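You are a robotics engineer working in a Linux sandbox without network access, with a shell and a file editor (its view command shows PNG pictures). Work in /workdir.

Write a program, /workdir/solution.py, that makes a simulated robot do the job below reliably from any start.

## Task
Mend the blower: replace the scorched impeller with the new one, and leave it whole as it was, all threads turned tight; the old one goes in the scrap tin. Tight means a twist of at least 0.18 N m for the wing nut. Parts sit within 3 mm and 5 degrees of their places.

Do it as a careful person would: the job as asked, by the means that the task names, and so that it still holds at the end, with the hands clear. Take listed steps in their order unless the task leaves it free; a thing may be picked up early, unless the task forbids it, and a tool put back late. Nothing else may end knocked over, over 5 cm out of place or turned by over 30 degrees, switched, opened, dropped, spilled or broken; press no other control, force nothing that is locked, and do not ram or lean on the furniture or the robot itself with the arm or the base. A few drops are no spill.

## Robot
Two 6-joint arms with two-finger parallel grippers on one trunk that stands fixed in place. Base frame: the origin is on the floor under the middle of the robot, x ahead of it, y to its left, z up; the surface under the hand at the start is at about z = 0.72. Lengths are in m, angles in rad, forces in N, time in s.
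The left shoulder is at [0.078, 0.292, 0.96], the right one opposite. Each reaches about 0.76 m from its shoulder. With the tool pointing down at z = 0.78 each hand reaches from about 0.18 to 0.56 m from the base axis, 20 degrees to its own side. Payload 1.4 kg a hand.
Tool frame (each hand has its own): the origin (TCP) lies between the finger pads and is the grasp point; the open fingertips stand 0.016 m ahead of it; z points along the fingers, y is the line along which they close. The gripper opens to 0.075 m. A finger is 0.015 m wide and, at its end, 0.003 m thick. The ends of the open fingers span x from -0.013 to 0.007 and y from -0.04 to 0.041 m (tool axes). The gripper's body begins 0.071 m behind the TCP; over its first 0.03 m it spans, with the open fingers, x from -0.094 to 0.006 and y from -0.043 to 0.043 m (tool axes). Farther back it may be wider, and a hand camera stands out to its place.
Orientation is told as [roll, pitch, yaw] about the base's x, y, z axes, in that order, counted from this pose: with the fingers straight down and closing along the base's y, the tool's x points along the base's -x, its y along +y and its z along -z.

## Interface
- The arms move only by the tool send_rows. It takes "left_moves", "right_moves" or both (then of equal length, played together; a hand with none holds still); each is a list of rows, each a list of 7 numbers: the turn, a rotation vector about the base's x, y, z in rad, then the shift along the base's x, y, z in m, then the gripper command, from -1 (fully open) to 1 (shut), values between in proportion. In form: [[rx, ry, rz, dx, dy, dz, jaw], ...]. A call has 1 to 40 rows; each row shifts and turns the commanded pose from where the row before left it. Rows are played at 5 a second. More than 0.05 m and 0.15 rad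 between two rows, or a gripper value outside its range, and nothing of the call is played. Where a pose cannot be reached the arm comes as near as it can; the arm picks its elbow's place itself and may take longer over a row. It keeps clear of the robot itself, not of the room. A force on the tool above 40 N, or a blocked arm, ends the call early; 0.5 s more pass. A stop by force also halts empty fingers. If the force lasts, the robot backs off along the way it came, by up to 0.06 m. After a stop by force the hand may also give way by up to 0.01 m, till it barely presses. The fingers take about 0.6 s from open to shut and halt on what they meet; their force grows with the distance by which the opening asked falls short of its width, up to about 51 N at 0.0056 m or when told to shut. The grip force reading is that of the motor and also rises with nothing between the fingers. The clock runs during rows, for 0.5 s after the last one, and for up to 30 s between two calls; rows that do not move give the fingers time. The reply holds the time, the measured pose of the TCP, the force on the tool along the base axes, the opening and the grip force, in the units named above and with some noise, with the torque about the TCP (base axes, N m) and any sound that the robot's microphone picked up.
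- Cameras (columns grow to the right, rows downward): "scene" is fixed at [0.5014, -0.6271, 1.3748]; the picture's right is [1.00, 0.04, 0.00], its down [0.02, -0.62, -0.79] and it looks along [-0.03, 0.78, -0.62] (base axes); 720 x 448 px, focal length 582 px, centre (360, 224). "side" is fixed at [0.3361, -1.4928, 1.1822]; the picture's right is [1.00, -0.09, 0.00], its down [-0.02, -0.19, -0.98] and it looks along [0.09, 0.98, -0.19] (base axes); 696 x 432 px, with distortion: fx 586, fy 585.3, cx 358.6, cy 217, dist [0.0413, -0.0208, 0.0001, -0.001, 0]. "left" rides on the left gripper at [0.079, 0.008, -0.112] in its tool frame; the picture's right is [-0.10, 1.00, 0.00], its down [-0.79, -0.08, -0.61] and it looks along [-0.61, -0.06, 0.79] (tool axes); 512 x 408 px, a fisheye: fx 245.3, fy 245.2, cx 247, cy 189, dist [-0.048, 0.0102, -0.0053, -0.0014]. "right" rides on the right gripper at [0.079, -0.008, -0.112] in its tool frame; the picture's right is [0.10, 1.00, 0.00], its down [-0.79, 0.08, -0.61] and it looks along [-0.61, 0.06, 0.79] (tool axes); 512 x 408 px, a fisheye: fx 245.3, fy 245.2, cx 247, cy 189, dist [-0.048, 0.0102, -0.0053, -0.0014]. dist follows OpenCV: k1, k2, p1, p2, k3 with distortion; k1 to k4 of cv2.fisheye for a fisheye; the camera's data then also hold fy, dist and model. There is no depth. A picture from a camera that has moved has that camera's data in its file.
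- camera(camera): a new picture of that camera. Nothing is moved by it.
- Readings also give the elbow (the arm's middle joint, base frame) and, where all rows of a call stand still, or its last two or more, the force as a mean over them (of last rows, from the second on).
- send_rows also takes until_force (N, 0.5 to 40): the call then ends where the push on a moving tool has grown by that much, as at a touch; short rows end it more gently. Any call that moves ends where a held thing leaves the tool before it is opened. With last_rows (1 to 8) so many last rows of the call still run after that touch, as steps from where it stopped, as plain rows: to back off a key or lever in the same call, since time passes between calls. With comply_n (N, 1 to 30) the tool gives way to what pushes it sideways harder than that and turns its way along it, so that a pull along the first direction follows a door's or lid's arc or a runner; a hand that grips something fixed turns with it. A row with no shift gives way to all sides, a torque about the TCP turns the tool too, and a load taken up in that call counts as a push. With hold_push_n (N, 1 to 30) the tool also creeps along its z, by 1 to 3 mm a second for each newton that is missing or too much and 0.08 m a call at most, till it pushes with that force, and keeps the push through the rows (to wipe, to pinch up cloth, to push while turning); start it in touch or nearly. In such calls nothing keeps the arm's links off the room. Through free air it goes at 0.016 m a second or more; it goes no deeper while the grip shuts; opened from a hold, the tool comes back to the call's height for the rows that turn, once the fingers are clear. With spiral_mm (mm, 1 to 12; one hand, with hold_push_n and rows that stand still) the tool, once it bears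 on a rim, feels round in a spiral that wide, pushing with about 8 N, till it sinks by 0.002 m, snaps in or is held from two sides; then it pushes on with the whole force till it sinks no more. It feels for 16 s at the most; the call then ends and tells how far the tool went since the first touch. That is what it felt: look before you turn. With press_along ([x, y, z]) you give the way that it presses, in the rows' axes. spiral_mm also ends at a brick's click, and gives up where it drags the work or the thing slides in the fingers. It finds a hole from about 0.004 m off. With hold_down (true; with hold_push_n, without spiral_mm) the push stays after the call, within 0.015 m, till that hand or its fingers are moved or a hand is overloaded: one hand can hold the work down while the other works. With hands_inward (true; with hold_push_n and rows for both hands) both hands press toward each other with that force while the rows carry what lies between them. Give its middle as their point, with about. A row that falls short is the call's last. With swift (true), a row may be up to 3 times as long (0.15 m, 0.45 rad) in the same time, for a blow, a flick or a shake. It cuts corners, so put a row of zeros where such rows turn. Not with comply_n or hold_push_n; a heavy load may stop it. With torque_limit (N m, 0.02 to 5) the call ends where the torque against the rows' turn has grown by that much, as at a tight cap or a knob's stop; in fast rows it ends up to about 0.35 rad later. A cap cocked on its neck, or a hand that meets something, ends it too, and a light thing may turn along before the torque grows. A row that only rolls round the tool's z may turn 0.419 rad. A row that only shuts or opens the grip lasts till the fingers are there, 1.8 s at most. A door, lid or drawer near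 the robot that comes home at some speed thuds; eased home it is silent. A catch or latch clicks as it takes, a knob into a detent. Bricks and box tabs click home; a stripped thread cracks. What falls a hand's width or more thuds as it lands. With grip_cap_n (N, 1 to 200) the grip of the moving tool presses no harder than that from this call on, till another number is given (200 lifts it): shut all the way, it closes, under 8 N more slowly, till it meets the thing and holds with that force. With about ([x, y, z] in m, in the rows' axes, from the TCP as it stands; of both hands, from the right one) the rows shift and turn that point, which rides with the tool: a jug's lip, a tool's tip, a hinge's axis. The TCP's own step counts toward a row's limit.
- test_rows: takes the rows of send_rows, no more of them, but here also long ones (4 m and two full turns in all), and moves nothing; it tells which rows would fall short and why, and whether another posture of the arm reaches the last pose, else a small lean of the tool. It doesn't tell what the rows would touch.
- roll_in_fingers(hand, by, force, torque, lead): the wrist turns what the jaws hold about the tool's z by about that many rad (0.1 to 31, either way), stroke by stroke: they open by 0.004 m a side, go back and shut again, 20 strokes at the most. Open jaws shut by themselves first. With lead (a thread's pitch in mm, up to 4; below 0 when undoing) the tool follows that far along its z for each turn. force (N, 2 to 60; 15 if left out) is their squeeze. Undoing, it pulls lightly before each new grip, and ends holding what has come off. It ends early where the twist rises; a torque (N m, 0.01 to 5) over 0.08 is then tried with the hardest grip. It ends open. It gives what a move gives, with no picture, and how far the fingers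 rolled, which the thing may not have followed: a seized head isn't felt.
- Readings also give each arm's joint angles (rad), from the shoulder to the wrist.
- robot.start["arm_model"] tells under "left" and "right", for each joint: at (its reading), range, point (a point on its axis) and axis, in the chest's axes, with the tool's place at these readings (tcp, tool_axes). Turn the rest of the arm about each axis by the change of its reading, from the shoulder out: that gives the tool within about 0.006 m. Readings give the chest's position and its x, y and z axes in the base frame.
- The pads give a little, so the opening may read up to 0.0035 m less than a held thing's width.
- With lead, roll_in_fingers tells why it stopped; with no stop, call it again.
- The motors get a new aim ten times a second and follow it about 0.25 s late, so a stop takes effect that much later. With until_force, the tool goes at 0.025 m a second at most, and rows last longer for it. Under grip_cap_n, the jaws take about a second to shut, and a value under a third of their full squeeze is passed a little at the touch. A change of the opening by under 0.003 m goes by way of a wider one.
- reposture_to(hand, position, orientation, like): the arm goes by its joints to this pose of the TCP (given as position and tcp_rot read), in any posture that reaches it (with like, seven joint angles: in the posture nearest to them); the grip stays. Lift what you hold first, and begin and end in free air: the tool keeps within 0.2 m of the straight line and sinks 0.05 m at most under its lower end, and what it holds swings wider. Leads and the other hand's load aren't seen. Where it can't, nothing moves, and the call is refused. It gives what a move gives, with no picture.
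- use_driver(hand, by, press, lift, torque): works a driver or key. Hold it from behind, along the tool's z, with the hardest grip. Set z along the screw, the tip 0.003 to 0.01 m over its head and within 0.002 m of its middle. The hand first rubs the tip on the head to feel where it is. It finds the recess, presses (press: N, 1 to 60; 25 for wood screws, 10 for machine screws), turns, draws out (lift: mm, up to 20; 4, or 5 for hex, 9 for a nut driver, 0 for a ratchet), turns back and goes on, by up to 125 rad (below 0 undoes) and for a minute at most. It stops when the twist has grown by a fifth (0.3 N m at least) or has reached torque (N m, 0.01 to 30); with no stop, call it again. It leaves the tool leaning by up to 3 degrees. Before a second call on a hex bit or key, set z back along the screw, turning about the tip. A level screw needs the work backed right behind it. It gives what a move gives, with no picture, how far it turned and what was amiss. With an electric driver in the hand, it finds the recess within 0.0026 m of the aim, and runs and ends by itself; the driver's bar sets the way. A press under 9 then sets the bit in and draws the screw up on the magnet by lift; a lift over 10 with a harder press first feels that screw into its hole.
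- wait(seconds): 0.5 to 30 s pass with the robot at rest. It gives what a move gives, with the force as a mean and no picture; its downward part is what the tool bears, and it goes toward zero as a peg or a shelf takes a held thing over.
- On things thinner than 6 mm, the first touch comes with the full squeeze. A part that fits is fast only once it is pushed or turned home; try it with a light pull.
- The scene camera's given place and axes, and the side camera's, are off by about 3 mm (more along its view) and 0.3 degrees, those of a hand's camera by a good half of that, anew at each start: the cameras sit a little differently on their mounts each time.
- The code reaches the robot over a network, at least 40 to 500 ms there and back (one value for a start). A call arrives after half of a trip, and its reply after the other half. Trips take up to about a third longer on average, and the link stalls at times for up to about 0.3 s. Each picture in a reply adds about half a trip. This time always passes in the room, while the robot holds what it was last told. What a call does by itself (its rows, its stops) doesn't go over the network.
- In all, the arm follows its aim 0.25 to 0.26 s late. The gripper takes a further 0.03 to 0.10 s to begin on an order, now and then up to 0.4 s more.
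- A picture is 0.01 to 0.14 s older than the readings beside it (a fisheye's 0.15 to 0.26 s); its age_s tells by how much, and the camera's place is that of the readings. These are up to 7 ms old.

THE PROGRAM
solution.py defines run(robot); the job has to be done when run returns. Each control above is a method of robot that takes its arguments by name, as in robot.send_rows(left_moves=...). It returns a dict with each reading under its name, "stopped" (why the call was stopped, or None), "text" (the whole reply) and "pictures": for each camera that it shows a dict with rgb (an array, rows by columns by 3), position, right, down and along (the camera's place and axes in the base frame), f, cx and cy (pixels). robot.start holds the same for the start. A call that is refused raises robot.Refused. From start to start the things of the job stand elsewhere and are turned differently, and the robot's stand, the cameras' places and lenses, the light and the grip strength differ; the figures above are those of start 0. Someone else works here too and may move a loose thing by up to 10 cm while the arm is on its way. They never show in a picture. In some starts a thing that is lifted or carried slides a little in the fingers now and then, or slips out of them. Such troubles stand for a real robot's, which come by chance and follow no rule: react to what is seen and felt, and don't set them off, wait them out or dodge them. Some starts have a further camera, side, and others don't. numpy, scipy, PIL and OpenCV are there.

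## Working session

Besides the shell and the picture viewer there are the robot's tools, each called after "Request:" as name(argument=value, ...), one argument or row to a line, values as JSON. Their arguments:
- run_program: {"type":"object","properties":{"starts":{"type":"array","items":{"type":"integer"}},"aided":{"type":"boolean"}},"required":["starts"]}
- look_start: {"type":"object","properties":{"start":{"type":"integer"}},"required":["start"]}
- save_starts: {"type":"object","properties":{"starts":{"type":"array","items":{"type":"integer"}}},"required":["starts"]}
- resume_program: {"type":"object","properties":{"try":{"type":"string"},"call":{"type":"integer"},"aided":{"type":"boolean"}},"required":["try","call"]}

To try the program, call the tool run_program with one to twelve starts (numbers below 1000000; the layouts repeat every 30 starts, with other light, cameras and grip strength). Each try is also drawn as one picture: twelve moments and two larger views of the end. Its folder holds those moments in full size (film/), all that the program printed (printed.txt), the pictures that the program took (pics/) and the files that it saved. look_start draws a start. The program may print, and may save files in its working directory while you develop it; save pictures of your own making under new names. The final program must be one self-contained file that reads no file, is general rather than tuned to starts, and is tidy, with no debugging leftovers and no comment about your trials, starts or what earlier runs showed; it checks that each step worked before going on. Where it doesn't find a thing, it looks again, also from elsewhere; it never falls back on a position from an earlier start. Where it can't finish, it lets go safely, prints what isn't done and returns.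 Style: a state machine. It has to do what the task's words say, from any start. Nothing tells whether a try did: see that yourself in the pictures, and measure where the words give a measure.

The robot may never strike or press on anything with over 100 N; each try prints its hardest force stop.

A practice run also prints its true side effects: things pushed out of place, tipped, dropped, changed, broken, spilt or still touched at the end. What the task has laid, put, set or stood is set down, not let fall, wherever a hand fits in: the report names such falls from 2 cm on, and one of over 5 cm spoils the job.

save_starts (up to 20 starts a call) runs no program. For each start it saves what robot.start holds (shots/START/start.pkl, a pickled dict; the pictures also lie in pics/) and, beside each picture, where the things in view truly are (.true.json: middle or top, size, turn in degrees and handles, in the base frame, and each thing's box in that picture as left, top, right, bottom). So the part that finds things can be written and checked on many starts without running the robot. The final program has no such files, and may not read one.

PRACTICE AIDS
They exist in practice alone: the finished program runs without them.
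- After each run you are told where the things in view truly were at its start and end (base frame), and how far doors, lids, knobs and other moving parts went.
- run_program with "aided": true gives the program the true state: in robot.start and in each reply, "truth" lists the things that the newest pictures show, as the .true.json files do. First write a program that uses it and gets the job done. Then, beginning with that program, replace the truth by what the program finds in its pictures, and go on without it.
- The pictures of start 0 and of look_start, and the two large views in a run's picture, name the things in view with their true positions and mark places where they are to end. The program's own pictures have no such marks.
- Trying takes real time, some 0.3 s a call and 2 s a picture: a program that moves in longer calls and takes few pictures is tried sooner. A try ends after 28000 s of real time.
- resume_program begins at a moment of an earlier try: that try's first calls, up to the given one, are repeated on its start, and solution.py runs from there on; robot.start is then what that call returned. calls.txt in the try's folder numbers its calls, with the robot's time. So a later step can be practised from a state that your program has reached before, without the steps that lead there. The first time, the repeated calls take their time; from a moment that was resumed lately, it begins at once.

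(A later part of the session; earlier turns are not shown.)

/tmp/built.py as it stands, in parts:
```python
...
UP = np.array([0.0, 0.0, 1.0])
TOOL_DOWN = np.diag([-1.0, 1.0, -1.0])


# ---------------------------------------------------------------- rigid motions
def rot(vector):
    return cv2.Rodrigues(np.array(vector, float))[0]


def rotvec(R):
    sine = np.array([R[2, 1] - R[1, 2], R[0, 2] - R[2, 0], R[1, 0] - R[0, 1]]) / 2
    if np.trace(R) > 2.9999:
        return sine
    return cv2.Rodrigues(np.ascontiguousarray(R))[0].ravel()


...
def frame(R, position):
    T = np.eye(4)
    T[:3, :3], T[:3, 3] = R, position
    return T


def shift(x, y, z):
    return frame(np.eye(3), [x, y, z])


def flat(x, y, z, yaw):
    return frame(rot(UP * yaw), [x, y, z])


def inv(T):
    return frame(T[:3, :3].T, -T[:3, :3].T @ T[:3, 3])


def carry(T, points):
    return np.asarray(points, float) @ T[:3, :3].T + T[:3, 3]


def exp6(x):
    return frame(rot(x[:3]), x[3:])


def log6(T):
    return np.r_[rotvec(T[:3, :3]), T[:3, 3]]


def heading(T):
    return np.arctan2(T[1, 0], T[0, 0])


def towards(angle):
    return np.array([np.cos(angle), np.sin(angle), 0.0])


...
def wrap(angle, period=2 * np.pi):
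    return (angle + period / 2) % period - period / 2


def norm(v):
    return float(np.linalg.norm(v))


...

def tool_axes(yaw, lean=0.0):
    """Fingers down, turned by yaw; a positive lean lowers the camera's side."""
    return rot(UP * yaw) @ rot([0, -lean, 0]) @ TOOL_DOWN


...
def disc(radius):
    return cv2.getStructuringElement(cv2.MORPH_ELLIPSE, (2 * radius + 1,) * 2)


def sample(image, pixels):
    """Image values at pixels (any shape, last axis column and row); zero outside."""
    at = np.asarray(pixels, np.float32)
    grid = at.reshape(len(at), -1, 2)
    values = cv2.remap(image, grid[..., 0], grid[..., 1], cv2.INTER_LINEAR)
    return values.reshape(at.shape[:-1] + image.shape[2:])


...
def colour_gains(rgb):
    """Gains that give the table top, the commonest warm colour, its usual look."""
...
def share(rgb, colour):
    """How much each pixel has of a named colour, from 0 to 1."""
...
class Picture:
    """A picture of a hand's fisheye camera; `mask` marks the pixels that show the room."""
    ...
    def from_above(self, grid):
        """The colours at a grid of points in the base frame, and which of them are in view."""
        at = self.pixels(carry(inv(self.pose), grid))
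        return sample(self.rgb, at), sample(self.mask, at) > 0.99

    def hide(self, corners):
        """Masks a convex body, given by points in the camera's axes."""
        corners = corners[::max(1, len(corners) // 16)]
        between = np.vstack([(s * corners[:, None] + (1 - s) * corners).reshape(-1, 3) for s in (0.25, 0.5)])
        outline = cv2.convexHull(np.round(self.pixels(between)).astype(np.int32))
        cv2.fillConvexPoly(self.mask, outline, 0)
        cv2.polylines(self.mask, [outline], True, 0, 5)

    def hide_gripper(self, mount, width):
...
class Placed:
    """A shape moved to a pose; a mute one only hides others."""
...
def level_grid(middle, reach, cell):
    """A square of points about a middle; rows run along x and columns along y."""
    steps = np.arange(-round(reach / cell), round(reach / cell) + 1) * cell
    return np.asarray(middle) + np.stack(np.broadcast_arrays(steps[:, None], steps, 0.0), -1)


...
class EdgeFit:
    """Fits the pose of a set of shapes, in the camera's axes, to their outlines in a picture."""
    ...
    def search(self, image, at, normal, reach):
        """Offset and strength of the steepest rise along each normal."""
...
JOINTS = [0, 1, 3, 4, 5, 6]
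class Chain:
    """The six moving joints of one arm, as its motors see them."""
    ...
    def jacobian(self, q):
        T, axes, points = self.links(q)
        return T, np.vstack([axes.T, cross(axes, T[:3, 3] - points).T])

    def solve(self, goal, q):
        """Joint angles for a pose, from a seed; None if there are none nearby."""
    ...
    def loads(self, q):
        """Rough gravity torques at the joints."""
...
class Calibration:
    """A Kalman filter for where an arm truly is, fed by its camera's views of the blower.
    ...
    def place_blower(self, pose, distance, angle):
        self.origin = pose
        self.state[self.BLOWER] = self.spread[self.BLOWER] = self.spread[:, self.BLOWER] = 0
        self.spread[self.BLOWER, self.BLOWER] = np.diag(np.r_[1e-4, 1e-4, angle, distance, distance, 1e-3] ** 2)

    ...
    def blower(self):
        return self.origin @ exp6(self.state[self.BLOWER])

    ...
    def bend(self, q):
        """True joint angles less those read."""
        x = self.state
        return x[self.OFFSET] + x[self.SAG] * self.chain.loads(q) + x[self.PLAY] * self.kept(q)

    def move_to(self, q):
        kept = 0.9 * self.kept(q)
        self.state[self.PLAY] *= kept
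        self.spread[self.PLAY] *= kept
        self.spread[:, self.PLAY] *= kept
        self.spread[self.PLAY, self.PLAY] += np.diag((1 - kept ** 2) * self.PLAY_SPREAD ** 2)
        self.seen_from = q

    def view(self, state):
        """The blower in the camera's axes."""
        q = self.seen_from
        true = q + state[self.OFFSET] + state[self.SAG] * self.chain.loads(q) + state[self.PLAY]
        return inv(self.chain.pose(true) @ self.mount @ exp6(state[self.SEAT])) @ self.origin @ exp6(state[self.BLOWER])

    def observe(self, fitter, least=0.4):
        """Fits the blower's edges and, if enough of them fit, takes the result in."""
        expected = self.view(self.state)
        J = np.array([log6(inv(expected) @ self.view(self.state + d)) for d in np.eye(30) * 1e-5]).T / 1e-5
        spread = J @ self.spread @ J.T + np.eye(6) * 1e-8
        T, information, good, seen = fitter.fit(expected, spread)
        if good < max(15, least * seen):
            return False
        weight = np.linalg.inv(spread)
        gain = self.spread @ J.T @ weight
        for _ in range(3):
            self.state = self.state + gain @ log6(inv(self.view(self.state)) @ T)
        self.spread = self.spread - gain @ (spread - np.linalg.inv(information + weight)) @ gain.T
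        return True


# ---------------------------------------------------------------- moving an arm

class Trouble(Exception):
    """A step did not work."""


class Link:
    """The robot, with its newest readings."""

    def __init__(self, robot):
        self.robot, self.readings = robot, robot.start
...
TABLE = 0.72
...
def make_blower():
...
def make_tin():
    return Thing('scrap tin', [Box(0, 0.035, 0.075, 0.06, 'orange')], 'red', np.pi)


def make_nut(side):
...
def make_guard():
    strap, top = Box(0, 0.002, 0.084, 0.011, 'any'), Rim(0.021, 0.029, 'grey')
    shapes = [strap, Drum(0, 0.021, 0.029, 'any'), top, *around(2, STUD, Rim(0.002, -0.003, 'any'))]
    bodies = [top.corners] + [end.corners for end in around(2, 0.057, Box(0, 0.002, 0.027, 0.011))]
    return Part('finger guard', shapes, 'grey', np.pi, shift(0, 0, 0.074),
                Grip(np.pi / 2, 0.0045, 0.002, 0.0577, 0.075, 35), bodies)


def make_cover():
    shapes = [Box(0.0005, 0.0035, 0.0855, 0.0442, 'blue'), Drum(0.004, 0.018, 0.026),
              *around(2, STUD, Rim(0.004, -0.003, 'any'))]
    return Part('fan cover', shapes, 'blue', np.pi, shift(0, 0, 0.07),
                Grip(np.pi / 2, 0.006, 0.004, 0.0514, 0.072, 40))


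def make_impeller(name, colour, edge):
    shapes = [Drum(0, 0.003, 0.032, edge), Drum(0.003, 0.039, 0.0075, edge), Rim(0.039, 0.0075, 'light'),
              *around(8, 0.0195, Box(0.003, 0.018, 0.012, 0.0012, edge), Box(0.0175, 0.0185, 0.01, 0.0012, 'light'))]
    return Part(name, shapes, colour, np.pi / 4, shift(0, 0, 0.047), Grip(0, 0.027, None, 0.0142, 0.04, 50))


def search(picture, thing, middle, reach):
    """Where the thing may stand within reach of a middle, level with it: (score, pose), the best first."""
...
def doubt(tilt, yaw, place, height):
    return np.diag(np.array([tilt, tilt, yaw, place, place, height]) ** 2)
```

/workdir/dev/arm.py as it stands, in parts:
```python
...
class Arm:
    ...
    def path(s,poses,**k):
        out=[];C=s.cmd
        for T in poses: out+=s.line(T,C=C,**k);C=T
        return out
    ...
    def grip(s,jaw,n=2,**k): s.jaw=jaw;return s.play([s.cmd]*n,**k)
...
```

```bash
cd /workdir; python3 - <<'E'
s=open('src/c_arm.py').read()
a=s.index('    def move_to(self, q):')
s=s[:a]+'''    def move_to(self, q):
        kept = 0.9 * self.kept(q)
        self.state[self.PLAY] *= kept
        self.spread[self.PLAY] *= kept
        self.spread[:, self.PLAY] *= kept
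        self.spread[self.PLAY, self.PLAY] += np.diag((1 - kept ** 2) * self.PLAY_SPREAD ** 2)
        self.spread[self.BLOWER, self.BLOWER] += np.diag([0, 0, 5e-4, 5e-5, 5e-5, 0]) ** 2
        self.seen_from = q

    def tool(self, state):
        """The tool in the blower's axes."""
        q = self.seen_from
        true = q + state[self.OFFSET] + state[self.SAG] * self.chain.loads(q) + state[self.PLAY]
        return inv(self.origin @ exp6(state[self.BLOWER])) @ self.chain.pose(true)

    def view(self, state):
        """The blower in the camera's axes."""
        return inv(self.tool(state) @ self.mount @ exp6(state[self.SEAT]))

    def observe(self, fitter, least=0.4, reach=30):
        """Fits the blower's edges and, if enough of them fit, takes the result in."""
        expected = self.view(self.state)
        J = np.array([log6(inv(expected) @ self.view(self.state + d)) for d in np.eye(30) * 1e-5]).T / 1e-5
        spread = J @ self.spread @ J.T + np.eye(6) * 1e-8
        T, information, good, seen = fitter.fit(expected, spread, reach)
        if good < max(20, least * seen):
            return False
        weight = np.linalg.inv(spread)
        gain = self.spread @ J.T @ weight
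        for _ in range(3):
            self.state = self.state + gain @ log6(inv(self.view(self.state)) @ T)
        self.spread = self.spread - gain @ (spread - np.linalg.inv(information + weight)) @ gain.T
        return True

    def feel(self, point, height):
        """Takes in that a point of the tool touches the blower at this height."""
        now, *moved = [carry(self.tool(self.state + d), point)[2] for d in np.eye(31, 30, -1) * 1e-5]
        slope = (np.array(moved) - now) / 1e-5
        gain = self.spread @ slope / (slope @ self.spread @ slope + 0.0003 ** 2)
        self.state = self.state + gain * (height - now)
        self.spread = self.spread - np.outer(gain, slope @ self.spread)


# ---------------------------------------------------------------- moving an arm

class Trouble(Exception):
    """A step did not work."""


class Link:
    """The robot, with its newest readings."""

    def __init__(self, robot):
        self.robot, self.readings = robot, robot.start
        self.gains = colour_gains(np.float32(robot.start['pictures']['left']['rgb']))
        self.heard = ''

    def call(self, name, **arguments):
        try:
            reply = getattr(self.robot, name)(**arguments)
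        except self.robot.Refused as refusal:
            raise Trouble(f'the robot refused: {refusal}') from None
        if 'left_position' in reply:
            self.readings = reply
        self.heard += str(reply.get('heard', ''))
        return reply

    def picture(self, camera):
        return Picture(self.call('camera', camera=camera)['pictures'][camera], self.gains)


def jaw_for(width):
    return float(np.clip(1 - 2 * width / 0.075, -1, 1))


def easing(steps):
    """Shares of a way of so many full steps, slowing down toward its end."""
    shares = np.cumsum([1.0] * max(1, int(np.ceil(steps - 0.6))) + [0.45, 0.15])
    return shares / shares[-1]


class Arm:
    """Moves one arm through true poses.

    Friction lets each joint trail its command by `bias + way * drag`, where way is the
    direction of its last motion; both are learnt from free moves and added to the commands.
    """

    def __init__(self, link, hand):
        self.link, self.hand = link, hand
        start = link.robot.start
        self.chain = Chain(start, hand)
        self.base = self.chain.points[0] * [1, 1, 0]
        self.calibration = Calibration(self.chain, inv(self.read_pose()) @ Picture(start['pictures'][hand]).pose)
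        self.trail = np.c_[[0, 1, -3, 1, 0, 0], [4, 11, 7, 5, 4, 5]] / 1000
        self.doubt = np.tile(np.eye(2) * 0.002 ** 2, (6, 1, 1))
        self.jaw = jaw_for(self.read('width'))
        self.start_over()

    def start_over(self):
        self.command, self.commanded, self.goal = self.read_pose(), self.joints(), self.pose()
        self.way = np.zeros(6)

    def read(self, name):
        return self.link.readings[f'{self.hand}_{name}']

    def read_pose(self):
        roll, pitch, yaw = self.read('tcp_rot')
        return frame(rot(UP * yaw) @ rot([0, pitch, 0]) @ rot([roll, 0, 0]) @ TOOL_DOWN, self.read('position'))

    def joints(self):
        coarse = np.array(self.read('joint angles'))[JOINTS]
        fine = self.chain.solve(self.read_pose(), coarse)
        return coarse if fine is None else fine

    def pose(self):
        q = self.joints()
        return self.chain.pose(q + self.calibration.bend(q))

    def miss(self):
        return self.pose()[:3, 3] - self.goal[:3, 3]

    def bearing(self, point):
        return np.arctan2(point[1] - self.base[1], point[0] - self.base[0])

    def roll(self, pose):
        return wrap(tool_yaw(pose) - self.bearing(pose[:3, 3]))

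    def posture(self, pose):
        """True joint angles for a pose, with the elbow up; None if there are none."""
        side = self.chain.axes[0, 2]
        seed = [side * self.bearing(pose[:3, 3]), 0.3, 1.3, 1.4, np.pi / 2, -side * self.roll(pose)]
        return self.chain.solve(pose, np.array(seed))

    def readings_at(self, true):
        """The joint readings that go with true angles; None if the joints cannot go there."""
        if true is None:
            return None
        q = true - self.calibration.bend(true - self.calibration.bend(true))
        low, high = self.chain.limits
        return q if (q > low + 0.015).all() and (q < high - 0.015).all() and q[2] > 0.36 else None

    def reaches(self, pose, margin=0.006):
        farther = shift(*towards(self.bearing(pose[:3, 3])) * margin) @ pose
        return self.readings_at(self.posture(farther)) is not None and abs(self.roll(pose)) < 1.8

    def look(self):
        """A picture whose pose is the camera's true one, as far as that is known."""
        picture = self.link.picture(self.hand)
        self.calibration.move_to(self.joints())
        picture.hide_gripper(self.calibration.seat, self.read('width'))
        picture.pose = self.camera()
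        return picture

    def camera(self):
        return self.pose() @ self.calibration.seat

    def aim_at(self, pose):
        q = self.readings_at(self.posture(pose))
        if q is None:
            raise Trouble(f'a pose is out of the {self.hand} arm\\'s reach')
        return q

    def follow(self, steps, learn=False, **options):
        """Plays poses; a number among them is a jaw opening, taken up while the tool stands still."""
        aims = [self.aim_at(step) if np.ndim(step) else None for step in steps]
        rows, resting, travel = [], self.joints(), np.zeros(6)
        bias, drag = self.trail.T
        for step, q in zip(steps, aims):
            if q is None:
                self.jaw = jaw_for(step)
                rows.append([0.0] * 6 + [self.jaw])
                continue
            moves = abs(q - resting) > 0.0007
            self.way = np.where(moves, np.sign(q - resting), self.way)
            travel, resting = travel + abs(q - resting) * moves, np.where(moves, q, resting)
            slack = np.clip(self.commanded - resting - bias, -drag, drag)
            self.commanded = resting + bias + np.where(travel > 0, self.way * drag, slack)
            rows += self.rows_to(self.chain.pose(self.commanded), options.get('swift'))
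            self.goal = step
        stopped = self.send(rows, **options)
        if learn:
            self.learn(travel)
        return stopped

    def send(self, rows, **options):
        """Sends rows; returns whether the torque limit, if there is one, has ended them."""
        for first in range(0, len(rows), 40):
            reply = self.link.call('send_rows', **{f'{self.hand}_moves': rows[first:first + 40]}, **options)
            fault = reply['stopped'] or next((key for key in reply if 'out of reach' in key), None)
            if fault:
                self.start_over()
                if 'torque_limit' in options and 'torque' in fault:
                    return True
                raise Trouble(f'the {self.hand} arm was stopped: {fault}')
        return False

    def rows_to(self, command, swift=False):
        """Rows from the last command to this one, rounded as the robot rounds them."""
        spin, way = rotvec(command[:3, :3] @ self.command[:3, :3].T), command[:3, 3] - self.command[:3, 3]
        parts = int(max(norm(way) / 0.049, norm(spin) / 0.148) / (3 if swift else 1)) + 1
        row = np.round(np.r_[spin, way] / parts, 4)
        self.command = frame(rot(row[:3] * parts) @ self.command[:3, :3], self.command[:3, 3] + row[3:] * parts)
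        return [row.tolist() + [self.jaw]] * parts

    def learn(self, travel):
        trailing = self.commanded - self.joints()
        for i in np.flatnonzero(travel > 0.02):
            self.doubt[i] += np.diag([0.0007, 0.0003]) ** 2
            h = np.array([1, self.way[i]])
            gain = self.doubt[i] @ h / (h @ self.doubt[i] @ h + 0.003 ** 2)
            self.trail[i] += gain * np.clip(trailing[i] - h @ self.trail[i], -0.01, 0.01)
            self.doubt[i] -= np.outer(gain, h @ self.doubt[i])
        self.trail[:, 1] = np.clip(self.trail[:, 1], 0.001, 0.03)

    def glide(self, start, goal, step):
        """Poses on a straight line, turning the way that the joints allow."""
        first, last = self.posture(start), self.posture(goal)
        if first is None or last is None:
            raise Trouble(f'a pose is out of the {self.hand} arm\\'s reach')
        way = goal[:3, 3] - start[:3, 3]
        turn = max(abs(last - first)[3:].max(), norm(rotvec(goal[:3, :3] @ start[:3, :3].T)))
        return [frame(self.chain.pose(first + s * (last - first))[:3, :3], start[:3, 3] + s * way)
                for s in easing(max(norm(way) / step, turn / 0.13))]

    def go(self, *goals, step=0.035, learn=True, **options):
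        """Straight moves through the goals, which may include jaw openings."""
        steps, here = [], self.pose()
        for goal in goals:
            if np.ndim(goal):
                steps, here = steps + self.glide(here, goal, step), goal
            else:
                steps.append(goal)
        self.follow(steps + [here], learn, **options)

    def settle(self, goal, within=0.0007, tries=5):
        """Small corrections in free air, till the tool is at the goal."""
        q, self.goal = self.aim_at(goal), goal
        levers = np.maximum(np.linalg.norm(self.chain.jacobian(q)[1][3:], axis=0), 0.1)
        for _ in range(tries):
            if norm(self.miss()) < within:
                break
            short = q - self.joints()
            moves, way = abs(short) * levers > 0.4 * within, np.sign(short)
            onward = self.commanded + np.clip(short, -0.015, 0.015) + way * 0.0005
            back = q + self.trail[:, 0] + way * self.trail[:, 1] * 0.7
            self.commanded = np.where(moves, np.where(way == self.way, onward, back), self.commanded)
            self.way = np.where(moves, way, self.way)
            self.send(self.rows_to(self.chain.pose(self.commanded)) + [[0.0] * 6 + [self.jaw]])

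    def descend(self, goal, depth=0.014):
        """Feels down to a goal and past it; returns how far above it the tool met something, or None."""
        level = self.pose()[2, 3] - goal[2, 3]
        height, lag = level, 0.0
        while level > -depth:
            step = 0.003 if lag > 0.002 else np.clip(level + 0.003, 0.004, 0.012)
            level, before = level - step, height
            self.go(above(goal, level), step=0.006, learn=False)
            height = self.pose()[2, 3] - goal[2, 3]
            lag = height - level
            if lag > 0.015 or (lag > 0.003 and before - height < 0.4 * step):
                return height
        return None
'''
open('src/c_arm.py','w').write(s)
s=open('src/a_geom.py').read()
a=s.index('def tool_axes')
s=s[:a]+'''def above(T, height):
    return shift(0, 0, height) @ T


def hand_at(point, yaw, lean):
    """The tool's pose with its fingertips at a point; a positive lean lowers the camera's side."""
    R = rot(UP * yaw) @ rot([0, -lean, 0]) @ TOOL_DOWN
    return frame(R, point - R @ TIP)


def tool_yaw(T):
    return np.arctan2(-T[0, 1], T[1, 1])
'''
s=s.replace("TOOL_DOWN = np.diag([-1.0, 1.0, -1.0])\n","TOOL_DOWN = np.diag([-1.0, 1.0, -1.0])\nTIP = np.array([0.0015, 0, 0.016])\n")
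open('src/a_geom.py','w').write(s)
E
cat > src/e_table.py <<'E'


# ---------------------------------------------------------------- room on the table

def plan_view(points):
    """Points as complex numbers x + iy."""
    return points[..., 0] + 1j * points[..., 1]


def clearance(thing, pose, places):
    """How far places are from a thing's footprint."""
    local = (places - plan_view(pose[:3, 3])) * np.exp(-1j * heading(pose))
    return np.hypot(np.maximum(abs(local.real) - thing.half[0], 0), np.maximum(abs(local.imag) - thing.half[1], 0))


class Table:
    """A map of the bare table top, and of the wide stretches that are not: tall things and the void."""

    CELL = 0.005
    HAND = np.array([0, 0.04, -0.1, -0.05, 0.05j, -0.05j])

    def __init__(self, pictures):
        grid = level_grid([0.42, 0.25, TABLE], 0.55, self.CELL)
        self.places, bare = plan_view(grid), np.zeros(grid.shape[:2], np.uint8)
        for picture in pictures:
            rgb, seen = picture.from_above(grid)
            bare |= seen & (share(rgb, 'wood') > 0.5)
        bare = cv2.morphologyEx(bare, cv2.MORPH_OPEN, disc(1))
        wide = cv2.morphologyEx(1 - bare, cv2.MORPH_OPEN, disc(int(0.08 / self.CELL)))
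        self.room, self.air = (cv2.distanceTransform(free, cv2.DIST_L2, 5) * self.CELL for free in (bare, 1 - wide))

    def least(self, distances, places):
        """The least of a map's values along the last axis of the places."""
        cells = (places - self.places[0, 0]) / self.CELL
        return sample(distances, np.stack([cells.imag, cells.real], -1)).min(-1)

    def hand_room(self, places, yaws, blower):
        """How well a hand that reaches down to these places keeps clear of tall things."""
        hand = places[:, None] + np.exp(1j * yaws)[:, None] * self.HAND
        return (np.minimum(self.least(self.air, hand[:, :2]), 0.05)
                + np.minimum(clearance(blower, blower.pose, hand).min(1), 0.03))

    def spot_for(self, part, base, blower, taken):
        """The best pose to set a part down in, clear of the (thing, pose) pairs that are taken."""
        places = self.places[::2, ::2][self.room[::2, ::2] > 0.01]
        places = places[(abs(abs(places - plan_view(base)) - 0.36) < 0.13) & (places.real > 0.22)]
        if not len(places):
            raise Trouble('there is no bare table in sight')
        rolls = np.tile([0, -0.4, 0.4, -0.8, 0.8, -1.2, 1.2], len(places))
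        places = np.repeat(places, 7)
        yaws = np.angle(places - plan_view(base)) + rolls
        outline = np.add.outer(np.linspace(-1, 1, 9) * part.half[0], np.linspace(-1j, 1j, 5) * max(part.half[1], 0.02))
        covered = places[:, None] + np.exp(1j * (yaws - part.grip.turn))[:, None] * outline.ravel()
        room = np.min([self.least(self.room, covered)]
                      + [clearance(thing, pose, covered).min(1) for thing, pose in taken], 0)
        start = plan_view(blower.pose[:3, 3])
        way = start + np.outer(places - start, np.linspace(0.3, 1, 8))
        score = (3 * np.minimum(room, 0.03) + self.hand_room(places, yaws, blower)
                 + np.minimum(self.least(self.air, way), 0.04) - 0.04 * abs(places - start) - 0.006 * abs(rolls))
        best = np.argmax(score - (room < 0.006))
        if room[best] < 0.006:
            raise Trouble(f'there is no room for the {part.name}')
        return flat(places[best].real, places[best].imag, TABLE, yaws[best] - part.grip.turn)
E
cat > src/f_job.py <<'E'


# ---------------------------------------------------------------- seeing the job

LEAN, TRAVEL = 0.3, 0.112


class Eyes:
    """Keeps track of the things with the working hand's camera."""

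    def __init__(self, arm):
        self.arm, self.calibration = arm, arm.calibration
        self.blower, self.tin, self.table = make_blower(), make_tin(), None
        self.nuts, self.guard, self.cover = [make_nut(1), make_nut(-1)], make_guard(), make_cover()
        self.old = make_impeller('scorched impeller', 'brown', 'any')
        self.new = make_impeller('new impeller', 'orange', 'orange')
        self.new.state, self.new.pose = 'loose', None
        self.parts = [self.cover, self.guard, *self.nuts, self.old, self.new]

    def held(self):
        return next((part for part in self.parts if part.state == 'held'), None)

    def where(self, part):
        """A part's pose in the base frame."""
        if part.state == 'fitted':
            return self.calibration.blower @ part.pose
        return self.arm.camera() @ part.pose if part.state == 'held' else part.pose

    def sweep(self):
        """Pictures of the whole table from above."""
        here = self.arm.pose()
        self.arm.go(above(here, max(0, TABLE + TRAVEL + 0.04 - here[2, 3])))
        for bearing in sorted(np.radians([-50, -20, 10, 40, 65]), reverse=self.arm.bearing(here[:3, 3]) > 0.1):
            self.arm.go(hand_at(self.arm.base + 0.25 * towards(bearing) + (TABLE + 0.27) * UP, bearing, 0.35))
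            yield self.arm.look()

    def candidates(self, pictures, thing, level, farthest):
        """Poses in which the thing may stand anywhere on the table, the likeliest first."""
        found = []
        for picture in pictures:
            ahead = towards(np.arctan2(picture.pose[1, 2], picture.pose[0, 2]))
            for distance in np.arange(0.3, farthest, 0.15):
                middle = self.arm.base + distance * ahead + (TABLE + level) * UP
                for score, pose in search(picture, thing, middle, 0.15):
                    if score > 0.4 and norm((pose[:3, 3] - self.arm.base)[:2]) < farthest:
                        found.append((score * self.confirm(picture, thing, pose)[0], pose))
        found.sort(key=lambda match: -match[0])
        return [pose for i, (score, pose) in enumerate(found)
                if score > 0.15 and all(norm(pose[:3, 3] - other[:3, 3]) > 0.05 for _, other in found[:i])]

    def confirm(self, picture, thing, pose):
        """The share of a thing's edges that show near a pose, and the pose that they give."""
        if not any(shape.colour for shape in thing.shapes):
            return 1.0, pose
        fit = EdgeFit(picture, thing.shapes).fit(inv(picture.pose) @ pose, doubt(0.06, 0.1, 0.005, 0.004), 10, 0.05)
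        return fit.good / max(fit.seen, 30), picture.pose @ fit.pose

    def blower_shapes(self):
        fitted = [part for part in self.parts if part.state == 'fitted']
        return self.blower.shapes + [Placed(part.pose, shape, mute=part is not self.cover)
                                     for part in fitted for shape in part.shapes]

    def look(self):
        """A picture; a part in the hand is measured in it and then masked."""
        picture, part = self.arm.look(), self.held()
        if part:
            fit = EdgeFit(picture, part.shapes).fit(part.pose, doubt(0.03, 0.04, 0.002, 0.002), 16)
            if fit.good > max(20, 0.3 * fit.seen):
                part.pose = fit.pose
            for shape in part.shapes:
                picture.hide(carry(part.pose, shape.corners))
        return picture

    def see_blower(self, picture=None, **options):
        """Corrects the arm's calibration by a view of the blower; returns the picture if that worked."""
        picture = picture or self.look()
        if not self.calibration.observe(EdgeFit(picture, self.blower_shapes()), **options):
            return None
        picture.pose, self.blower.pose = self.arm.camera(), self.calibration.blower
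        return picture
E
cat > dev/h.py <<'E'
import sys,pickle,os,time,glob
src=''.join(open(f).read() for f in sorted(glob.glob('/workdir/src/[a-y]_*.py')))
_f=f'/tmp/built.py'
exec(compile(src,_f,'exec'))
try: open(_f,'w').write(src)
except Exception: pass
np.set_printoptions(suppress=True,linewidth=220,precision=4)
rad=np.radians
def mm(v): return (np.asarray(v)*1e3).round(1)
def tpose(t):
    if 'top' in t: return flat(*t['top'][:2],.72,rad(t['yaw']))
    return flat(*t['centre'][:2],t['foot_top_z'][0],rad(t['yaw']))
E
cat > solution.py <<'E'
import sys; sys.path.insert(0,'/workdir/dev')
from h import *
def run(robot):
    sys.stdout=open('out.txt','w',1)
    link=Link(robot);log=[];call=link.call
    def spy(name,**k):
        r=call(name,**k)
        if name=='camera': log.append(r)
        return r
    link.call=spy
    r=Arm(link,'right');r.go(hand_at(np.array([.22,-.3,.965]),0,0))
    a=Arm(link,'left');e=Eyes(a);c=a.calibration
    try:
        t0=time.process_time();pics=list(e.sweep());cs=e.candidates(pics,e.blower,0,.62);print([(mm(p[:2,3]),round(np.degrees(heading(p)))) for p in cs],time.process_time()-t0)
        c.place_blower(cs[0],.015,.1);B=cs[0]
        b=a.bearing(B[:3,3])
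        for h,roll,lean in((.2,0,.1),(.2,0,.1),(.16,0,.3),(.13,-1.3,.2),(.13,1.3,.2),(.12,0,0)):
            p=c.blower[:3,3]+h*UP;p=p-towards(b)*max(0,norm((p-a.base)[:2])-.46)
            a.go(hand_at(p,b+roll,lean));ok=e.see_blower(reach=60 if h>.19 else 30);print(ok is not None,mm(c.blower[:2,3]),np.degrees(heading(c.blower)).round(1),mm(c.state[c.SEAT]))
        pics=list(e.sweep())
    finally:
        pickle.dump((robot.start,log),open('log.pkl','wb'))
E
cd dev; python3 -c "from h import *"
```

```text
(no output)
```

Request:
run_program(
  starts=[0,1,2,3,4,5,6,7,8,9,10,11],
  aided=true,
)

```text
start 0: the program ran to its end; ended at 62 s after 35 calls; force stops 0; side effects: none; picture: runs/017_start0/film.png
truly, at the start (base frame, m): blower body middle [0.477, 0.083, 0.762], turned -47.0 degrees; blue fan cover middle [0.464, 0.07, 0.799], turned -47.0 degrees; finger guard middle [0.464, 0.07, 0.804], turned -47.0 degrees; impeller middle [0.323, 0.318, 0.747], turned -131.0 degrees; wing nut middle [0.414, 0.122, 0.805], turned -47.0 degrees; wing nut middle [0.513, 0.017, 0.805], turned -47.0 degrees; scorched impeller middle [0.464, 0.07, 0.787], turned -47.0 degrees; scrap tin top [0.69, -0.074, 0.724], turned -48.0 degrees; spares board middle [0.328, 0.263, 0.724], turned -59.0 degrees; take-away box right back ear middle [0.357, -0.015, 0.611], turned to 0.0 degrees (shut 90.0, open 0.0); take-away box right lid wing middle [0.446, -0.089, 0.611], turned to 0.0 degrees (shut 90.0, open 0.0); take-away box right side middle [0.276, 0.066, 0.611], turned to 0.0 degrees (shut 90.0, open 0.0); take-away box back wall middle [0.448, 0.075, 0.611], turned to -0.0 degrees (shut 90.0, open 0.0); take-away box front wall middle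 [0.285, 0.239, 0.611], turned to -0.0 degrees (shut 90.0, open 0.0); take-away box lid middle [0.526, -0.003, 0.611], turned to 0.0 degrees (shut 90.0, open 0.0); take-away box right front ear middle [0.195, 0.148, 0.611], turned to -0.0 degrees (shut 90.0, open 0.0)
truly, at the end (base frame, m): blower body middle [0.477, 0.083, 0.762], turned -47.0 degrees; blue fan cover middle [0.464, 0.07, 0.799], turned -47.0 degrees; finger guard middle [0.464, 0.07, 0.804], turned -47.0 degrees; impeller middle [0.323, 0.318, 0.747], turned -131.0 degrees; wing nut middle [0.414, 0.122, 0.805], turned -47.0 degrees; wing nut middle [0.513, 0.017, 0.805], turned -47.0 degrees; scorched impeller middle [0.464, 0.07, 0.787], turned -47.0 degrees; scrap tin top [0.69, -0.074, 0.724], turned -48.0 degrees; spares board middle [0.328, 0.263, 0.724], turned -59.0 degrees; serving board middle [0.163, 0.339, 0.615], turned -45.0 degrees; cornbread middle [0.11, 0.286, 0.631], turned -45.0 degrees
truly, parts that move: take-away box right back ear turns from 90 (shut) to 0 (open) degrees: 0 at the start, 0 to 0 on the way, 0 at the end; take-away box right lid wing turns from 90 (shut) to 0 (open) degrees: 0 at the start, 0 to 0 on the way, 0 at the end; take-away box right side turns from 90 (shut) to 0 (open) degrees: 0 at the start, 0 to 0 on the way, 0 at the end; take-away box back wall turns from 90 (shut) to 0 (open) degrees: -0 at the start, -0 to -0 on the way, -0 at the end; take-away box front wall turns from 90 (shut) to 0 (open) degrees: -0 at the start, -0 to -0 on the way, -0 at the end; take-away box lid turns from 90 (shut) to 0 (open) degrees: 0 at the start, 0 to 0 on the way, 0 at the end; take-away box right front ear turns from 90 (shut) to 0 (open) degrees: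 -0 at the start, -0 to -0 on the way, -0 at the end; take-away box inner wall turns from 90 (shut) to 0 (open) degrees: -0 at the start, -0 to -0 on the way, -0 at the end

start 1: the program ran to its end; ended at 53 s after 35 calls; force stops 0; side effects: none; picture: runs/017_start1/film.png
truly, at the start (base frame, m): blower body middle [0.434, 0.047, 0.762], turned -58.0 degrees; blue fan cover middle [0.418, 0.037, 0.799], turned -58.0 degrees; finger guard middle [0.418, 0.037, 0.804], turned -58.0 degrees; impeller middle [0.325, 0.247, 0.747], turned -93.0 degrees; wing nut middle [0.379, 0.098, 0.805], turned -58.0 degrees; wing nut middle [0.456, -0.024, 0.805], turned -58.0 degrees; scorched impeller middle [0.418, 0.037, 0.787], turned -58.0 degrees; scrap tin top [0.696, -0.02, 0.724], turned -41.0 degrees; spares board middle [0.305, 0.285, 0.724], turned -31.0 degrees; take-away box right front ear middle [0.195, 0.148, 0.611], turned to -0.0 degrees (shut 90.0, open 0.0); take-away box right side middle [0.276, 0.066, 0.611], turned to 0.0 degrees (shut 90.0, open 0.0); take-away box right back ear middle [0.357, -0.015, 0.611], turned to 0.0 degrees (shut 90.0, open 0.0); take-away box right lid wing middle [0.446, -0.089, 0.611], turned to 0.0 degrees (shut 90.0, open 0.0); leaflet middle [0.665, 0.299, 0.853], turned -43.0 degrees
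truly, at the end (base frame, m): blower body middle [0.434, 0.047, 0.762], turned -58.0 degrees; blue fan cover middle [0.418, 0.037, 0.799], turned -58.0 degrees; finger guard middle [0.418, 0.037, 0.804], turned -58.0 degrees; impeller middle [0.325, 0.247, 0.747], turned -93.0 degrees; wing nut middle [0.379, 0.098, 0.805], turned -58.0 degrees; wing nut middle [0.456, -0.024, 0.805], turned -58.0 degrees; scorched impeller middle [0.418, 0.037, 0.787], turned -58.0 degrees; scrap tin top [0.696, -0.02, 0.724], turned -41.0 degrees; spares board middle [0.305, 0.285, 0.724], turned -31.0 degrees
truly, parts that move: take-away box right front ear turns from 90 (shut) to 0 (open) degrees: -0 at the start, -0 to -0 on the way, -0 at the end; take-away box right side turns from 90 (shut) to 0 (open) degrees: 0 at the start, 0 to 0 on the way, 0 at the end; take-away box right back ear turns from 90 (shut) to 0 (open) degrees: 0 at the start, 0 to 0 on the way, 0 at the end; take-away box right lid wing turns from 90 (shut) to 0 (open) degrees: 0 at the start, 0 to 0 on the way, 0 at the end

start 2: the program ran to its end; ended at 52 s after 35 calls; force stops 0; side effects: none; picture: runs/017_start2/film.png
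truly, at the start (base frame, m): blower body middle [0.376, 0.108, 0.762], turned -51.0 degrees; blue fan cover middle [0.361, 0.096, 0.799], turned -51.0 degrees; finger guard middle [0.361, 0.096, 0.804], turned -51.0 degrees; impeller middle [0.299, 0.378, 0.747], turned -97.0 degrees; wing nut middle [0.316, 0.152, 0.805], turned -51.0 degrees; wing nut middle [0.406, 0.04, 0.805], turned -51.0 degrees; scorched impeller middle [0.361, 0.096, 0.787], turned -51.0 degrees; scrap tin top [0.624, 0.031, 0.724], turned -49.0 degrees; spares board middle [0.241, 0.349, 0.724], turned -40.0 degrees; take-away box right lid wing middle [0.375, -0.018, 0.611], turned to 0.0 degrees (shut 90.0, open 0.0); take-away box right back ear middle [0.287, 0.056, 0.611], turned to 0.0 degrees (shut 90.0, open 0.0); leaflet middle [0.646, 0.305, 0.853], turned -46.0 degrees; take-away box right side middle [0.205, 0.137, 0.611], turned to 0.0 degrees (shut 90.0, open 0.0); take-away box right front ear middle [0.124, 0.218, 0.611], turned to -0.0 degrees (shut 90.0, open 0.0); scrap tin middle [0.624, 0.031, 0.737], turned -49.0 degrees
truly, at the end (base frame, m): blower body middle [0.376, 0.108, 0.762], turned -51.0 degrees; blue fan cover middle [0.361, 0.096, 0.799], turned -51.0 degrees; finger guard middle [0.361, 0.096, 0.804], turned -51.0 degrees; impeller middle [0.299, 0.378, 0.747], turned -97.0 degrees; wing nut middle [0.316, 0.152, 0.805], turned -51.0 degrees; wing nut middle [0.406, 0.04, 0.805], turned -51.0 degrees; scorched impeller middle [0.361, 0.096, 0.787], turned -51.0 degrees; scrap tin top [0.624, 0.031, 0.724], turned -49.0 degrees; spares board middle [0.241, 0.349, 0.724], turned -40.0 degrees; serving board middle [0.092, 0.41, 0.615], turned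 -45.0 degrees
truly, parts that move: take-away box right lid wing turns from 90 (shut) to 0 (open) degrees: 0 at the start, 0 to 0 on the way, 0 at the end; take-away box right back ear turns from 90 (shut) to 0 (open) degrees: 0 at the start, 0 to 0 on the way, 0 at the end; take-away box right side turns from 90 (shut) to 0 (open) degrees: 0 at the start, 0 to 0 on the way, 0 at the end; take-away box right front ear turns from 90 (shut) to 0 (open) degrees: -0 at the start, -0 to -0 on the way, -0 at the end

start 3: the program ran to its end; ended at 54 s after 35 calls; force stops 0; side effects: none; picture: runs/017_start3/film.png
truly, at the start (base frame, m): blower body middle [0.482, 0.189, 0.762], turned -14.0 degrees; blue fan cover middle [0.478, 0.171, 0.799], turned -14.0 degrees; finger guard middle [0.478, 0.171, 0.804], turned -14.0 degrees; impeller middle [0.35, 0.483, 0.747], turned 0.0 degrees; wing nut middle [0.408, 0.188, 0.805], turned -14.0 degrees; wing nut middle [0.548, 0.154, 0.805], turned -14.0 degrees; scorched impeller middle [0.478, 0.171, 0.787], turned -14.0 degrees; scrap tin top [0.74, 0.047, 0.724], turned -34.0 degrees; spares board middle [0.338, 0.405, 0.724], turned -62.0 degrees; leaflet middle [0.648, 0.454, 0.853], turned -48.0 degrees
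truly, at the end (base frame, m): blower body middle [0.482, 0.189, 0.762], turned -14.0 degrees; blue fan cover middle [0.478, 0.171, 0.799], turned -14.0 degrees; finger guard middle [0.478, 0.171, 0.804], turned -14.0 degrees; impeller middle [0.35, 0.483, 0.747], turned 0.0 degrees; wing nut middle [0.408, 0.188, 0.805], turned -14.0 degrees; wing nut middle [0.548, 0.154, 0.805], turned -14.0 degrees; scorched impeller middle [0.478, 0.171, 0.787], turned -14.0 degrees; scrap tin top [0.74, 0.047, 0.724], turned -34.0 degrees; spares board middle [0.338, 0.405, 0.724], turned -62.0 degrees

start 4: the program ran to its end; ended at 61 s after 35 calls; force stops 0; side effects: none; picture: runs/017_start4/film.png
truly, at the start (base frame, m): blower body middle [0.483, 0.179, 0.762], turned -24.0 degrees; blue fan cover middle [0.475, 0.162, 0.799], turned -24.0 degrees; finger guard middle [0.475, 0.162, 0.804], turned -24.0 degrees; impeller middle [0.329, 0.31, 0.747], turned -142.0 degrees; wing nut middle [0.409, 0.192, 0.805], turned -24.0 degrees; wing nut middle [0.541, 0.133, 0.805], turned -24.0 degrees; scorched impeller middle [0.475, 0.162, 0.787], turned -24.0 degrees; scrap tin top [0.725, 0.078, 0.724], turned -50.0 degrees; spares board middle [0.346, 0.376, 0.724], turned -30.0 degrees; take-away box right front ear middle [0.23, 0.254, 0.611], turned to -0.0 degrees (shut 90.0, open 0.0); take-away box right side middle [0.311, 0.172, 0.611], turned to 0.0 degrees (shut 90.0, open 0.0); take-away box right back ear middle [0.393, 0.091, 0.611], turned to 0.0 degrees (shut 90.0, open 0.0); take-away box right lid wing middle [0.481, 0.017, 0.611], turned to 0.0 degrees (shut 90.0, open 0.0)
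truly, at the end (base frame, m): blower body middle [0.483, 0.179, 0.762], turned -24.0 degrees; blue fan cover middle [0.475, 0.162, 0.799], turned -24.0 degrees; finger guard middle [0.475, 0.162, 0.804], turned -24.0 degrees; impeller middle [0.329, 0.31, 0.747], turned -142.0 degrees; wing nut middle [0.409, 0.192, 0.805], turned -24.0 degrees; wing nut middle [0.541, 0.133, 0.805], turned -24.0 degrees; scorched impeller middle [0.475, 0.162, 0.787], turned -24.0 degrees; scrap tin top [0.725, 0.078, 0.724], turned -50.0 degrees; spares board middle [0.346, 0.376, 0.724], turned -30.0 degrees
truly, parts that move: take-away box right front ear turns from 90 (shut) to 0 (open) degrees: -0 at the start, -0 to -0 on the way, -0 at the end; take-away box right side turns from 90 (shut) to 0 (open) degrees: 0 at the start, 0 to 0 on the way, 0 at the end; take-away box right back ear turns from 90 (shut) to 0 (open) degrees: 0 at the start, 0 to 0 on the way, 0 at the end; take-away box right lid wing turns from 90 (shut) to 0 (open) degrees: 0 at the start, 0 to 0 on the way, 0 at the end

start 5: the program ran to its end; ended at 62 s after 35 calls; force stops 0; side effects: none; picture: runs/017_start5/film.png
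truly, at the start (base frame, m): blower body middle [0.502, 0.207, 0.762], turned -19.0 degrees; blue fan cover middle [0.496, 0.189, 0.799], turned -19.0 degrees; finger guard middle [0.496, 0.189, 0.804], turned -19.0 degrees; impeller middle [0.323, 0.476, 0.747], turned -164.0 degrees; wing nut middle [0.427, 0.212, 0.805], turned -19.0 degrees; wing nut middle [0.564, 0.166, 0.805], turned -19.0 degrees; scorched impeller middle [0.496, 0.189, 0.787], turned -19.0 degrees; scrap tin top [0.728, 0.041, 0.724], turned -46.0 degrees; spares board middle [0.311, 0.43, 0.724], turned -45.0 degrees; take-away box right side middle [0.311, 0.172, 0.611], turned to 0.0 degrees (shut 90.0, open 0.0); take-away box right back ear middle [0.393, 0.091, 0.611], turned to 0.0 degrees (shut 90.0, open 0.0); leaflet middle [0.641, 0.445, 0.853], turned -35.0 degrees
truly, at the end (base frame, m): blower body middle [0.502, 0.207, 0.762], turned -19.0 degrees; blue fan cover middle [0.496, 0.189, 0.799], turned -19.0 degrees; finger guard middle [0.496, 0.189, 0.804], turned -19.0 degrees; impeller middle [0.323, 0.476, 0.747], turned -164.0 degrees; wing nut middle [0.427, 0.212, 0.805], turned -19.0 degrees; wing nut middle [0.564, 0.166, 0.805], turned -19.0 degrees; scorched impeller middle [0.496, 0.189, 0.787], turned -19.0 degrees; scrap tin top [0.728, 0.041, 0.724], turned -46.0 degrees; spares board middle [0.311, 0.43, 0.724], turned -45.0 degrees
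truly, parts that move: take-away box right side turns from 90 (shut) to 0 (open) degrees: 0 at the start, 0 to 0 on the way, 0 at the end; take-away box right back ear turns from 90 (shut) to 0 (open) degrees: 0 at the start, 0 to 0 on the way, 0 at the end

start 6: the program ran to its end; ended at 60 s after 35 calls; force stops 0; side effects: none; picture: runs/017_start6/film.png
truly, at the start (base frame, m): blower body middle [0.541, 0.115, 0.762], turned -110.0 degrees; blue fan cover middle [0.523, 0.122, 0.799], turned -110.0 degrees; finger guard middle [0.523, 0.122, 0.804], turned -110.0 degrees; impeller middle [0.621, 0.383, 0.747], turned 91.0 degrees; wing nut middle [0.547, 0.189, 0.805], turned -110.0 degrees; wing nut middle [0.499, 0.054, 0.805], turned -110.0 degrees; scorched impeller middle [0.523, 0.122, 0.787], turned -110.0 degrees; scrap tin top [0.612, -0.165, 0.724], turned -106.0 degrees; scrap tin middle [0.612, -0.165, 0.737], turned -106.0 degrees
truly, at the end (base frame, m): blower body middle [0.541, 0.115, 0.762], turned -110.0 degrees; blue fan cover middle [0.523, 0.122, 0.799], turned -110.0 degrees; finger guard middle [0.523, 0.122, 0.804], turned -110.0 degrees; impeller middle [0.621, 0.383, 0.747], turned 91.0 degrees; wing nut middle [0.547, 0.189, 0.805], turned -110.0 degrees; wing nut middle [0.499, 0.054, 0.805], turned -110.0 degrees; scorched impeller middle [0.523, 0.122, 0.787], turned -110.0 degrees; scrap tin top [0.612, -0.165, 0.724], turned -106.0 degrees; smoker lid middle [0.161, 0.949, 0.872], turned to -0.0 degrees (shut 0.0, open 102.0)
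truly, parts that move: smoker lid turns from 0 (shut) to 102 (open) degrees: -0 at the start, -0 to -0 on the way, -0 at the end

start 7: the program ran to its end; ended at 56 s after 35 calls; force stops 0; side effects: none; picture: runs/017_start7/film.png
truly, at the start (base frame, m): blower body middle [0.393, 0.066, 0.762], turned -22.0 degrees; blue fan cover middle [0.386, 0.048, 0.799], turned -22.0 degrees; finger guard middle [0.386, 0.048, 0.804], turned -22.0 degrees; impeller middle [0.363, 0.322, 0.745], turned 41.0 degrees; wing nut middle [0.319, 0.075, 0.805], turned -22.0 degrees; wing nut middle [0.453, 0.021, 0.805], turned -22.0 degrees; scorched impeller middle [0.386, 0.048, 0.787], turned -22.0 degrees; scrap tin top [0.656, -0.026, 0.724], turned -54.0 degrees; spares board middle [0.259, 0.339, 0.724], turned -37.0 degrees; leaflet middle [0.645, 0.328, 0.853], turned -35.0 degrees; scrap tin middle [0.656, -0.026, 0.737], turned -54.0 degrees; sauce cup middle [0.573, -0.191, 0.632], turned -45.0 degrees
truly, at the end (base frame, m): blower body middle [0.393, 0.066, 0.762], turned -22.0 degrees; blue fan cover middle [0.386, 0.048, 0.799], turned -22.0 degrees; finger guard middle [0.386, 0.048, 0.804], turned -22.0 degrees; impeller middle [0.363, 0.322, 0.745], turned 41.0 degrees; wing nut middle [0.319, 0.075, 0.805], turned -22.0 degrees; wing nut middle [0.453, 0.021, 0.805], turned -22.0 degrees; scorched impeller middle [0.386, 0.048, 0.787], turned -22.0 degrees; scrap tin top [0.656, -0.026, 0.724], turned -54.0 degrees; spares board middle [0.259, 0.339, 0.724], turned -37.0 degrees

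start 8: the program ran to its end; ended at 55 s after 35 calls; force stops 0; side effects: none; picture: runs/017_start8/film.png
truly, at the start (base frame, m): blower body middle [0.354, 0.069, 0.762], turned -52.0 degrees; blue fan cover middle [0.339, 0.057, 0.799], turned -52.0 degrees; finger guard middle [0.339, 0.057, 0.804], turned -52.0 degrees; impeller middle [0.27, 0.284, 0.747], turned 74.0 degrees; wing nut middle [0.294, 0.114, 0.805], turned -52.0 degrees; wing nut middle [0.383, 0.001, 0.805], turned -52.0 degrees; scorched impeller middle [0.339, 0.057, 0.787], turned -52.0 degrees; scrap tin top [0.657, -0.036, 0.724], turned -68.0 degrees; spares board middle [0.258, 0.308, 0.724], turned -62.0 degrees; leaflet middle [0.602, 0.366, 0.853], turned -37.0 degrees; scrap tin middle [0.657, -0.036, 0.737], turned -68.0 degrees
truly, at the end (base frame, m): blower body middle [0.354, 0.069, 0.762], turned -52.0 degrees; blue fan cover middle [0.339, 0.057, 0.799], turned -52.0 degrees; finger guard middle [0.339, 0.057, 0.804], turned -52.0 degrees; impeller middle [0.27, 0.284, 0.747], turned 74.0 degrees; wing nut middle [0.294, 0.114, 0.805], turned -52.0 degrees; wing nut middle [0.383, 0.001, 0.805], turned -52.0 degrees; scorched impeller middle [0.339, 0.057, 0.787], turned -52.0 degrees; scrap tin top [0.657, -0.036, 0.724], turned -68.0 degrees; spares board middle [0.258, 0.308, 0.724], turned -62.0 degrees

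start 9: the program ran to its end; ended at 53 s after 35 calls; force stops 0; side effects: none; picture: runs/017_start9/film.png
truly, at the start (base frame, m): blower body middle [0.48, 0.17, 0.762], turned -22.0 degrees; blue fan cover middle [0.473, 0.152, 0.799], turned -22.0 degrees; finger guard middle [0.473, 0.152, 0.804], turned -22.0 degrees; impeller middle [0.319, 0.316, 0.747], turned 164.0 degrees; wing nut middle [0.406, 0.179, 0.805], turned -22.0 degrees; wing nut middle [0.54, 0.125, 0.805], turned -22.0 degrees; scorched impeller middle [0.473, 0.152, 0.787], turned -22.0 degrees; scrap tin top [0.703, -0.003, 0.724], turned -48.0 degrees; spares board middle [0.307, 0.356, 0.724], turned -57.0 degrees
truly, at the end (base frame, m): blower body middle [0.48, 0.17, 0.762], turned -22.0 degrees; blue fan cover middle [0.473, 0.152, 0.799], turned -22.0 degrees; finger guard middle [0.473, 0.152, 0.804], turned -22.0 degrees; impeller middle [0.319, 0.316, 0.747], turned 164.0 degrees; wing nut middle [0.406, 0.179, 0.805], turned -22.0 degrees; wing nut middle [0.54, 0.125, 0.805], turned -22.0 degrees; scorched impeller middle [0.473, 0.152, 0.787], turned -22.0 degrees; scrap tin top [0.703, -0.003, 0.724], turned -48.0 degrees; spares board middle [0.307, 0.356, 0.724], turned -57.0 degrees

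start 10: the program ran to its end; ended at 58 s after 35 calls; force stops 0; side effects: none; picture: runs/017_start10/film.png
truly, at the start (base frame, m): blower body middle [0.388, 0.067, 0.762], turned -27.0 degrees; blue fan cover middle [0.38, 0.05, 0.799], turned -27.0 degrees; finger guard middle [0.38, 0.05, 0.804], turned -27.0 degrees; impeller middle [0.272, 0.206, 0.747], turned 158.0 degrees; wing nut middle [0.315, 0.083, 0.805], turned -27.0 degrees; wing nut middle [0.444, 0.018, 0.805], turned -27.0 degrees; scorched impeller middle [0.38, 0.05, 0.787], turned -27.0 degrees; scrap tin top [0.644, -0.029, 0.724], turned -9.0 degrees; spares board middle [0.265, 0.284, 0.724], turned -39.0 degrees; take-away box middle [0.331, 0.192, 0.611], turned -135.0 degrees; leaflet middle [0.601, 0.372, 0.853], turned -53.0 degrees; take-away box back wall middle [0.413, 0.11, 0.611], turned to -0.0 degrees (shut 90.0, open 0.0); take-away box right side middle [0.241, 0.101, 0.611], turned to 0.0 degrees (shut 90.0, open 0.0); take-away box front wall middle [0.249, 0.274, 0.611], turned to -0.0 degrees (shut 90.0, open 0.0); take-away box right back ear middle [0.322, 0.02, 0.611], turned to 0.0 degrees (shut 90.0, open 0.0); take-away box right front ear middle [0.159, 0.183, 0.611], turned to -0.0 degrees (shut 90.0, open 0.0)
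truly, at the end (base frame, m): blower body middle [0.388, 0.067, 0.762], turned -27.0 degrees; blue fan cover middle [0.38, 0.05, 0.799], turned -27.0 degrees; finger guard middle [0.38, 0.05, 0.804], turned -27.0 degrees; impeller middle [0.272, 0.206, 0.747], turned 158.0 degrees; wing nut middle [0.315, 0.083, 0.805], turned -27.0 degrees; wing nut middle [0.444, 0.018, 0.805], turned -27.0 degrees; scrap tin top [0.644, -0.029, 0.724], turned -9.0 degrees; spares board middle [0.265, 0.284, 0.724], turned -39.0 degrees; serving board middle [0.127, 0.375, 0.615], turned -45.0 degrees
truly, parts that move: take-away box back wall turns from 90 (shut) to 0 (open) degrees: -0 at the start, -0 to -0 on the way, -0 at the end; take-away box right side turns from 90 (shut) to 0 (open) degrees: 0 at the start, 0 to 0 on the way, 0 at the end; take-away box front wall turns from 90 (shut) to 0 (open) degrees: -0 at the start, -0 to -0 on the way, -0 at the end; take-away box right back ear turns from 90 (shut) to 0 (open) degrees: 0 at the start, 0 to 0 on the way, 0 at the end; take-away box right front ear turns from 90 (shut) to 0 (open) degrees: -0 at the start, -0 to -0 on the way, -0 at the end; take-away box inner wall turns from 90 (shut) to 0 (open) degrees: -0 at the start, -0 to -0 on the way, -0 at the end; take-away box right lid wing turns from 90 (shut) to 0 (open) degrees: 0 at the start, 0 to 0 on the way, 0 at the end; take-away box lid turns from 90 (shut) to 0 (open) degrees: 0 at the start, 0 to 0 on the way, 0 at the end

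start 11: the program ran to its end; ended at 60 s after 35 calls; force stops 0; side effects: none; picture: runs/017_start11/film.png
truly, at the start (base frame, m): blower body middle [0.558, 0.094, 0.762], turned -113.0 degrees; blue fan cover middle [0.54, 0.101, 0.799], turned -113.0 degrees; finger guard middle [0.54, 0.101, 0.804], turned -113.0 degrees; impeller middle [0.596, 0.321, 0.747], turned -126.0 degrees; wing nut middle [0.568, 0.167, 0.805], turned -113.0 degrees; wing nut middle [0.512, 0.035, 0.805], turned -113.0 degrees; scorched impeller middle [0.54, 0.101, 0.787], turned -113.0 degrees; scrap tin top [0.607, -0.147, 0.724], turned -84.0 degrees; take-away box right side middle [0.392, 0.202, 0.611], turned to 0.0 degrees (shut 90.0, open 0.0); spares board middle [0.578, 0.369, 0.724], turned -120.0 degrees; scrap tin middle [0.607, -0.147, 0.737], turned -84.0 degrees
truly, at the end (base frame, m): blower body middle [0.558, 0.094, 0.762], turned -113.0 degrees; blue fan cover middle [0.54, 0.101, 0.799], turned -113.0 degrees; finger guard middle [0.54, 0.101, 0.804], turned -113.0 degrees; impeller middle [0.596, 0.321, 0.747], turned -126.0 degrees; wing nut middle [0.568, 0.167, 0.805], turned -113.0 degrees; wing nut middle [0.512, 0.035, 0.805], turned -113.0 degrees; scorched impeller middle [0.54, 0.101, 0.787], turned -113.0 degrees; scrap tin top [0.607, -0.147, 0.724], turned -84.0 degrees
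truly, parts that move: take-away box right side turns from 90 (shut) to 0 (open) degrees: 0 at the start, 0 to 0 on the way, 0 at the end
```

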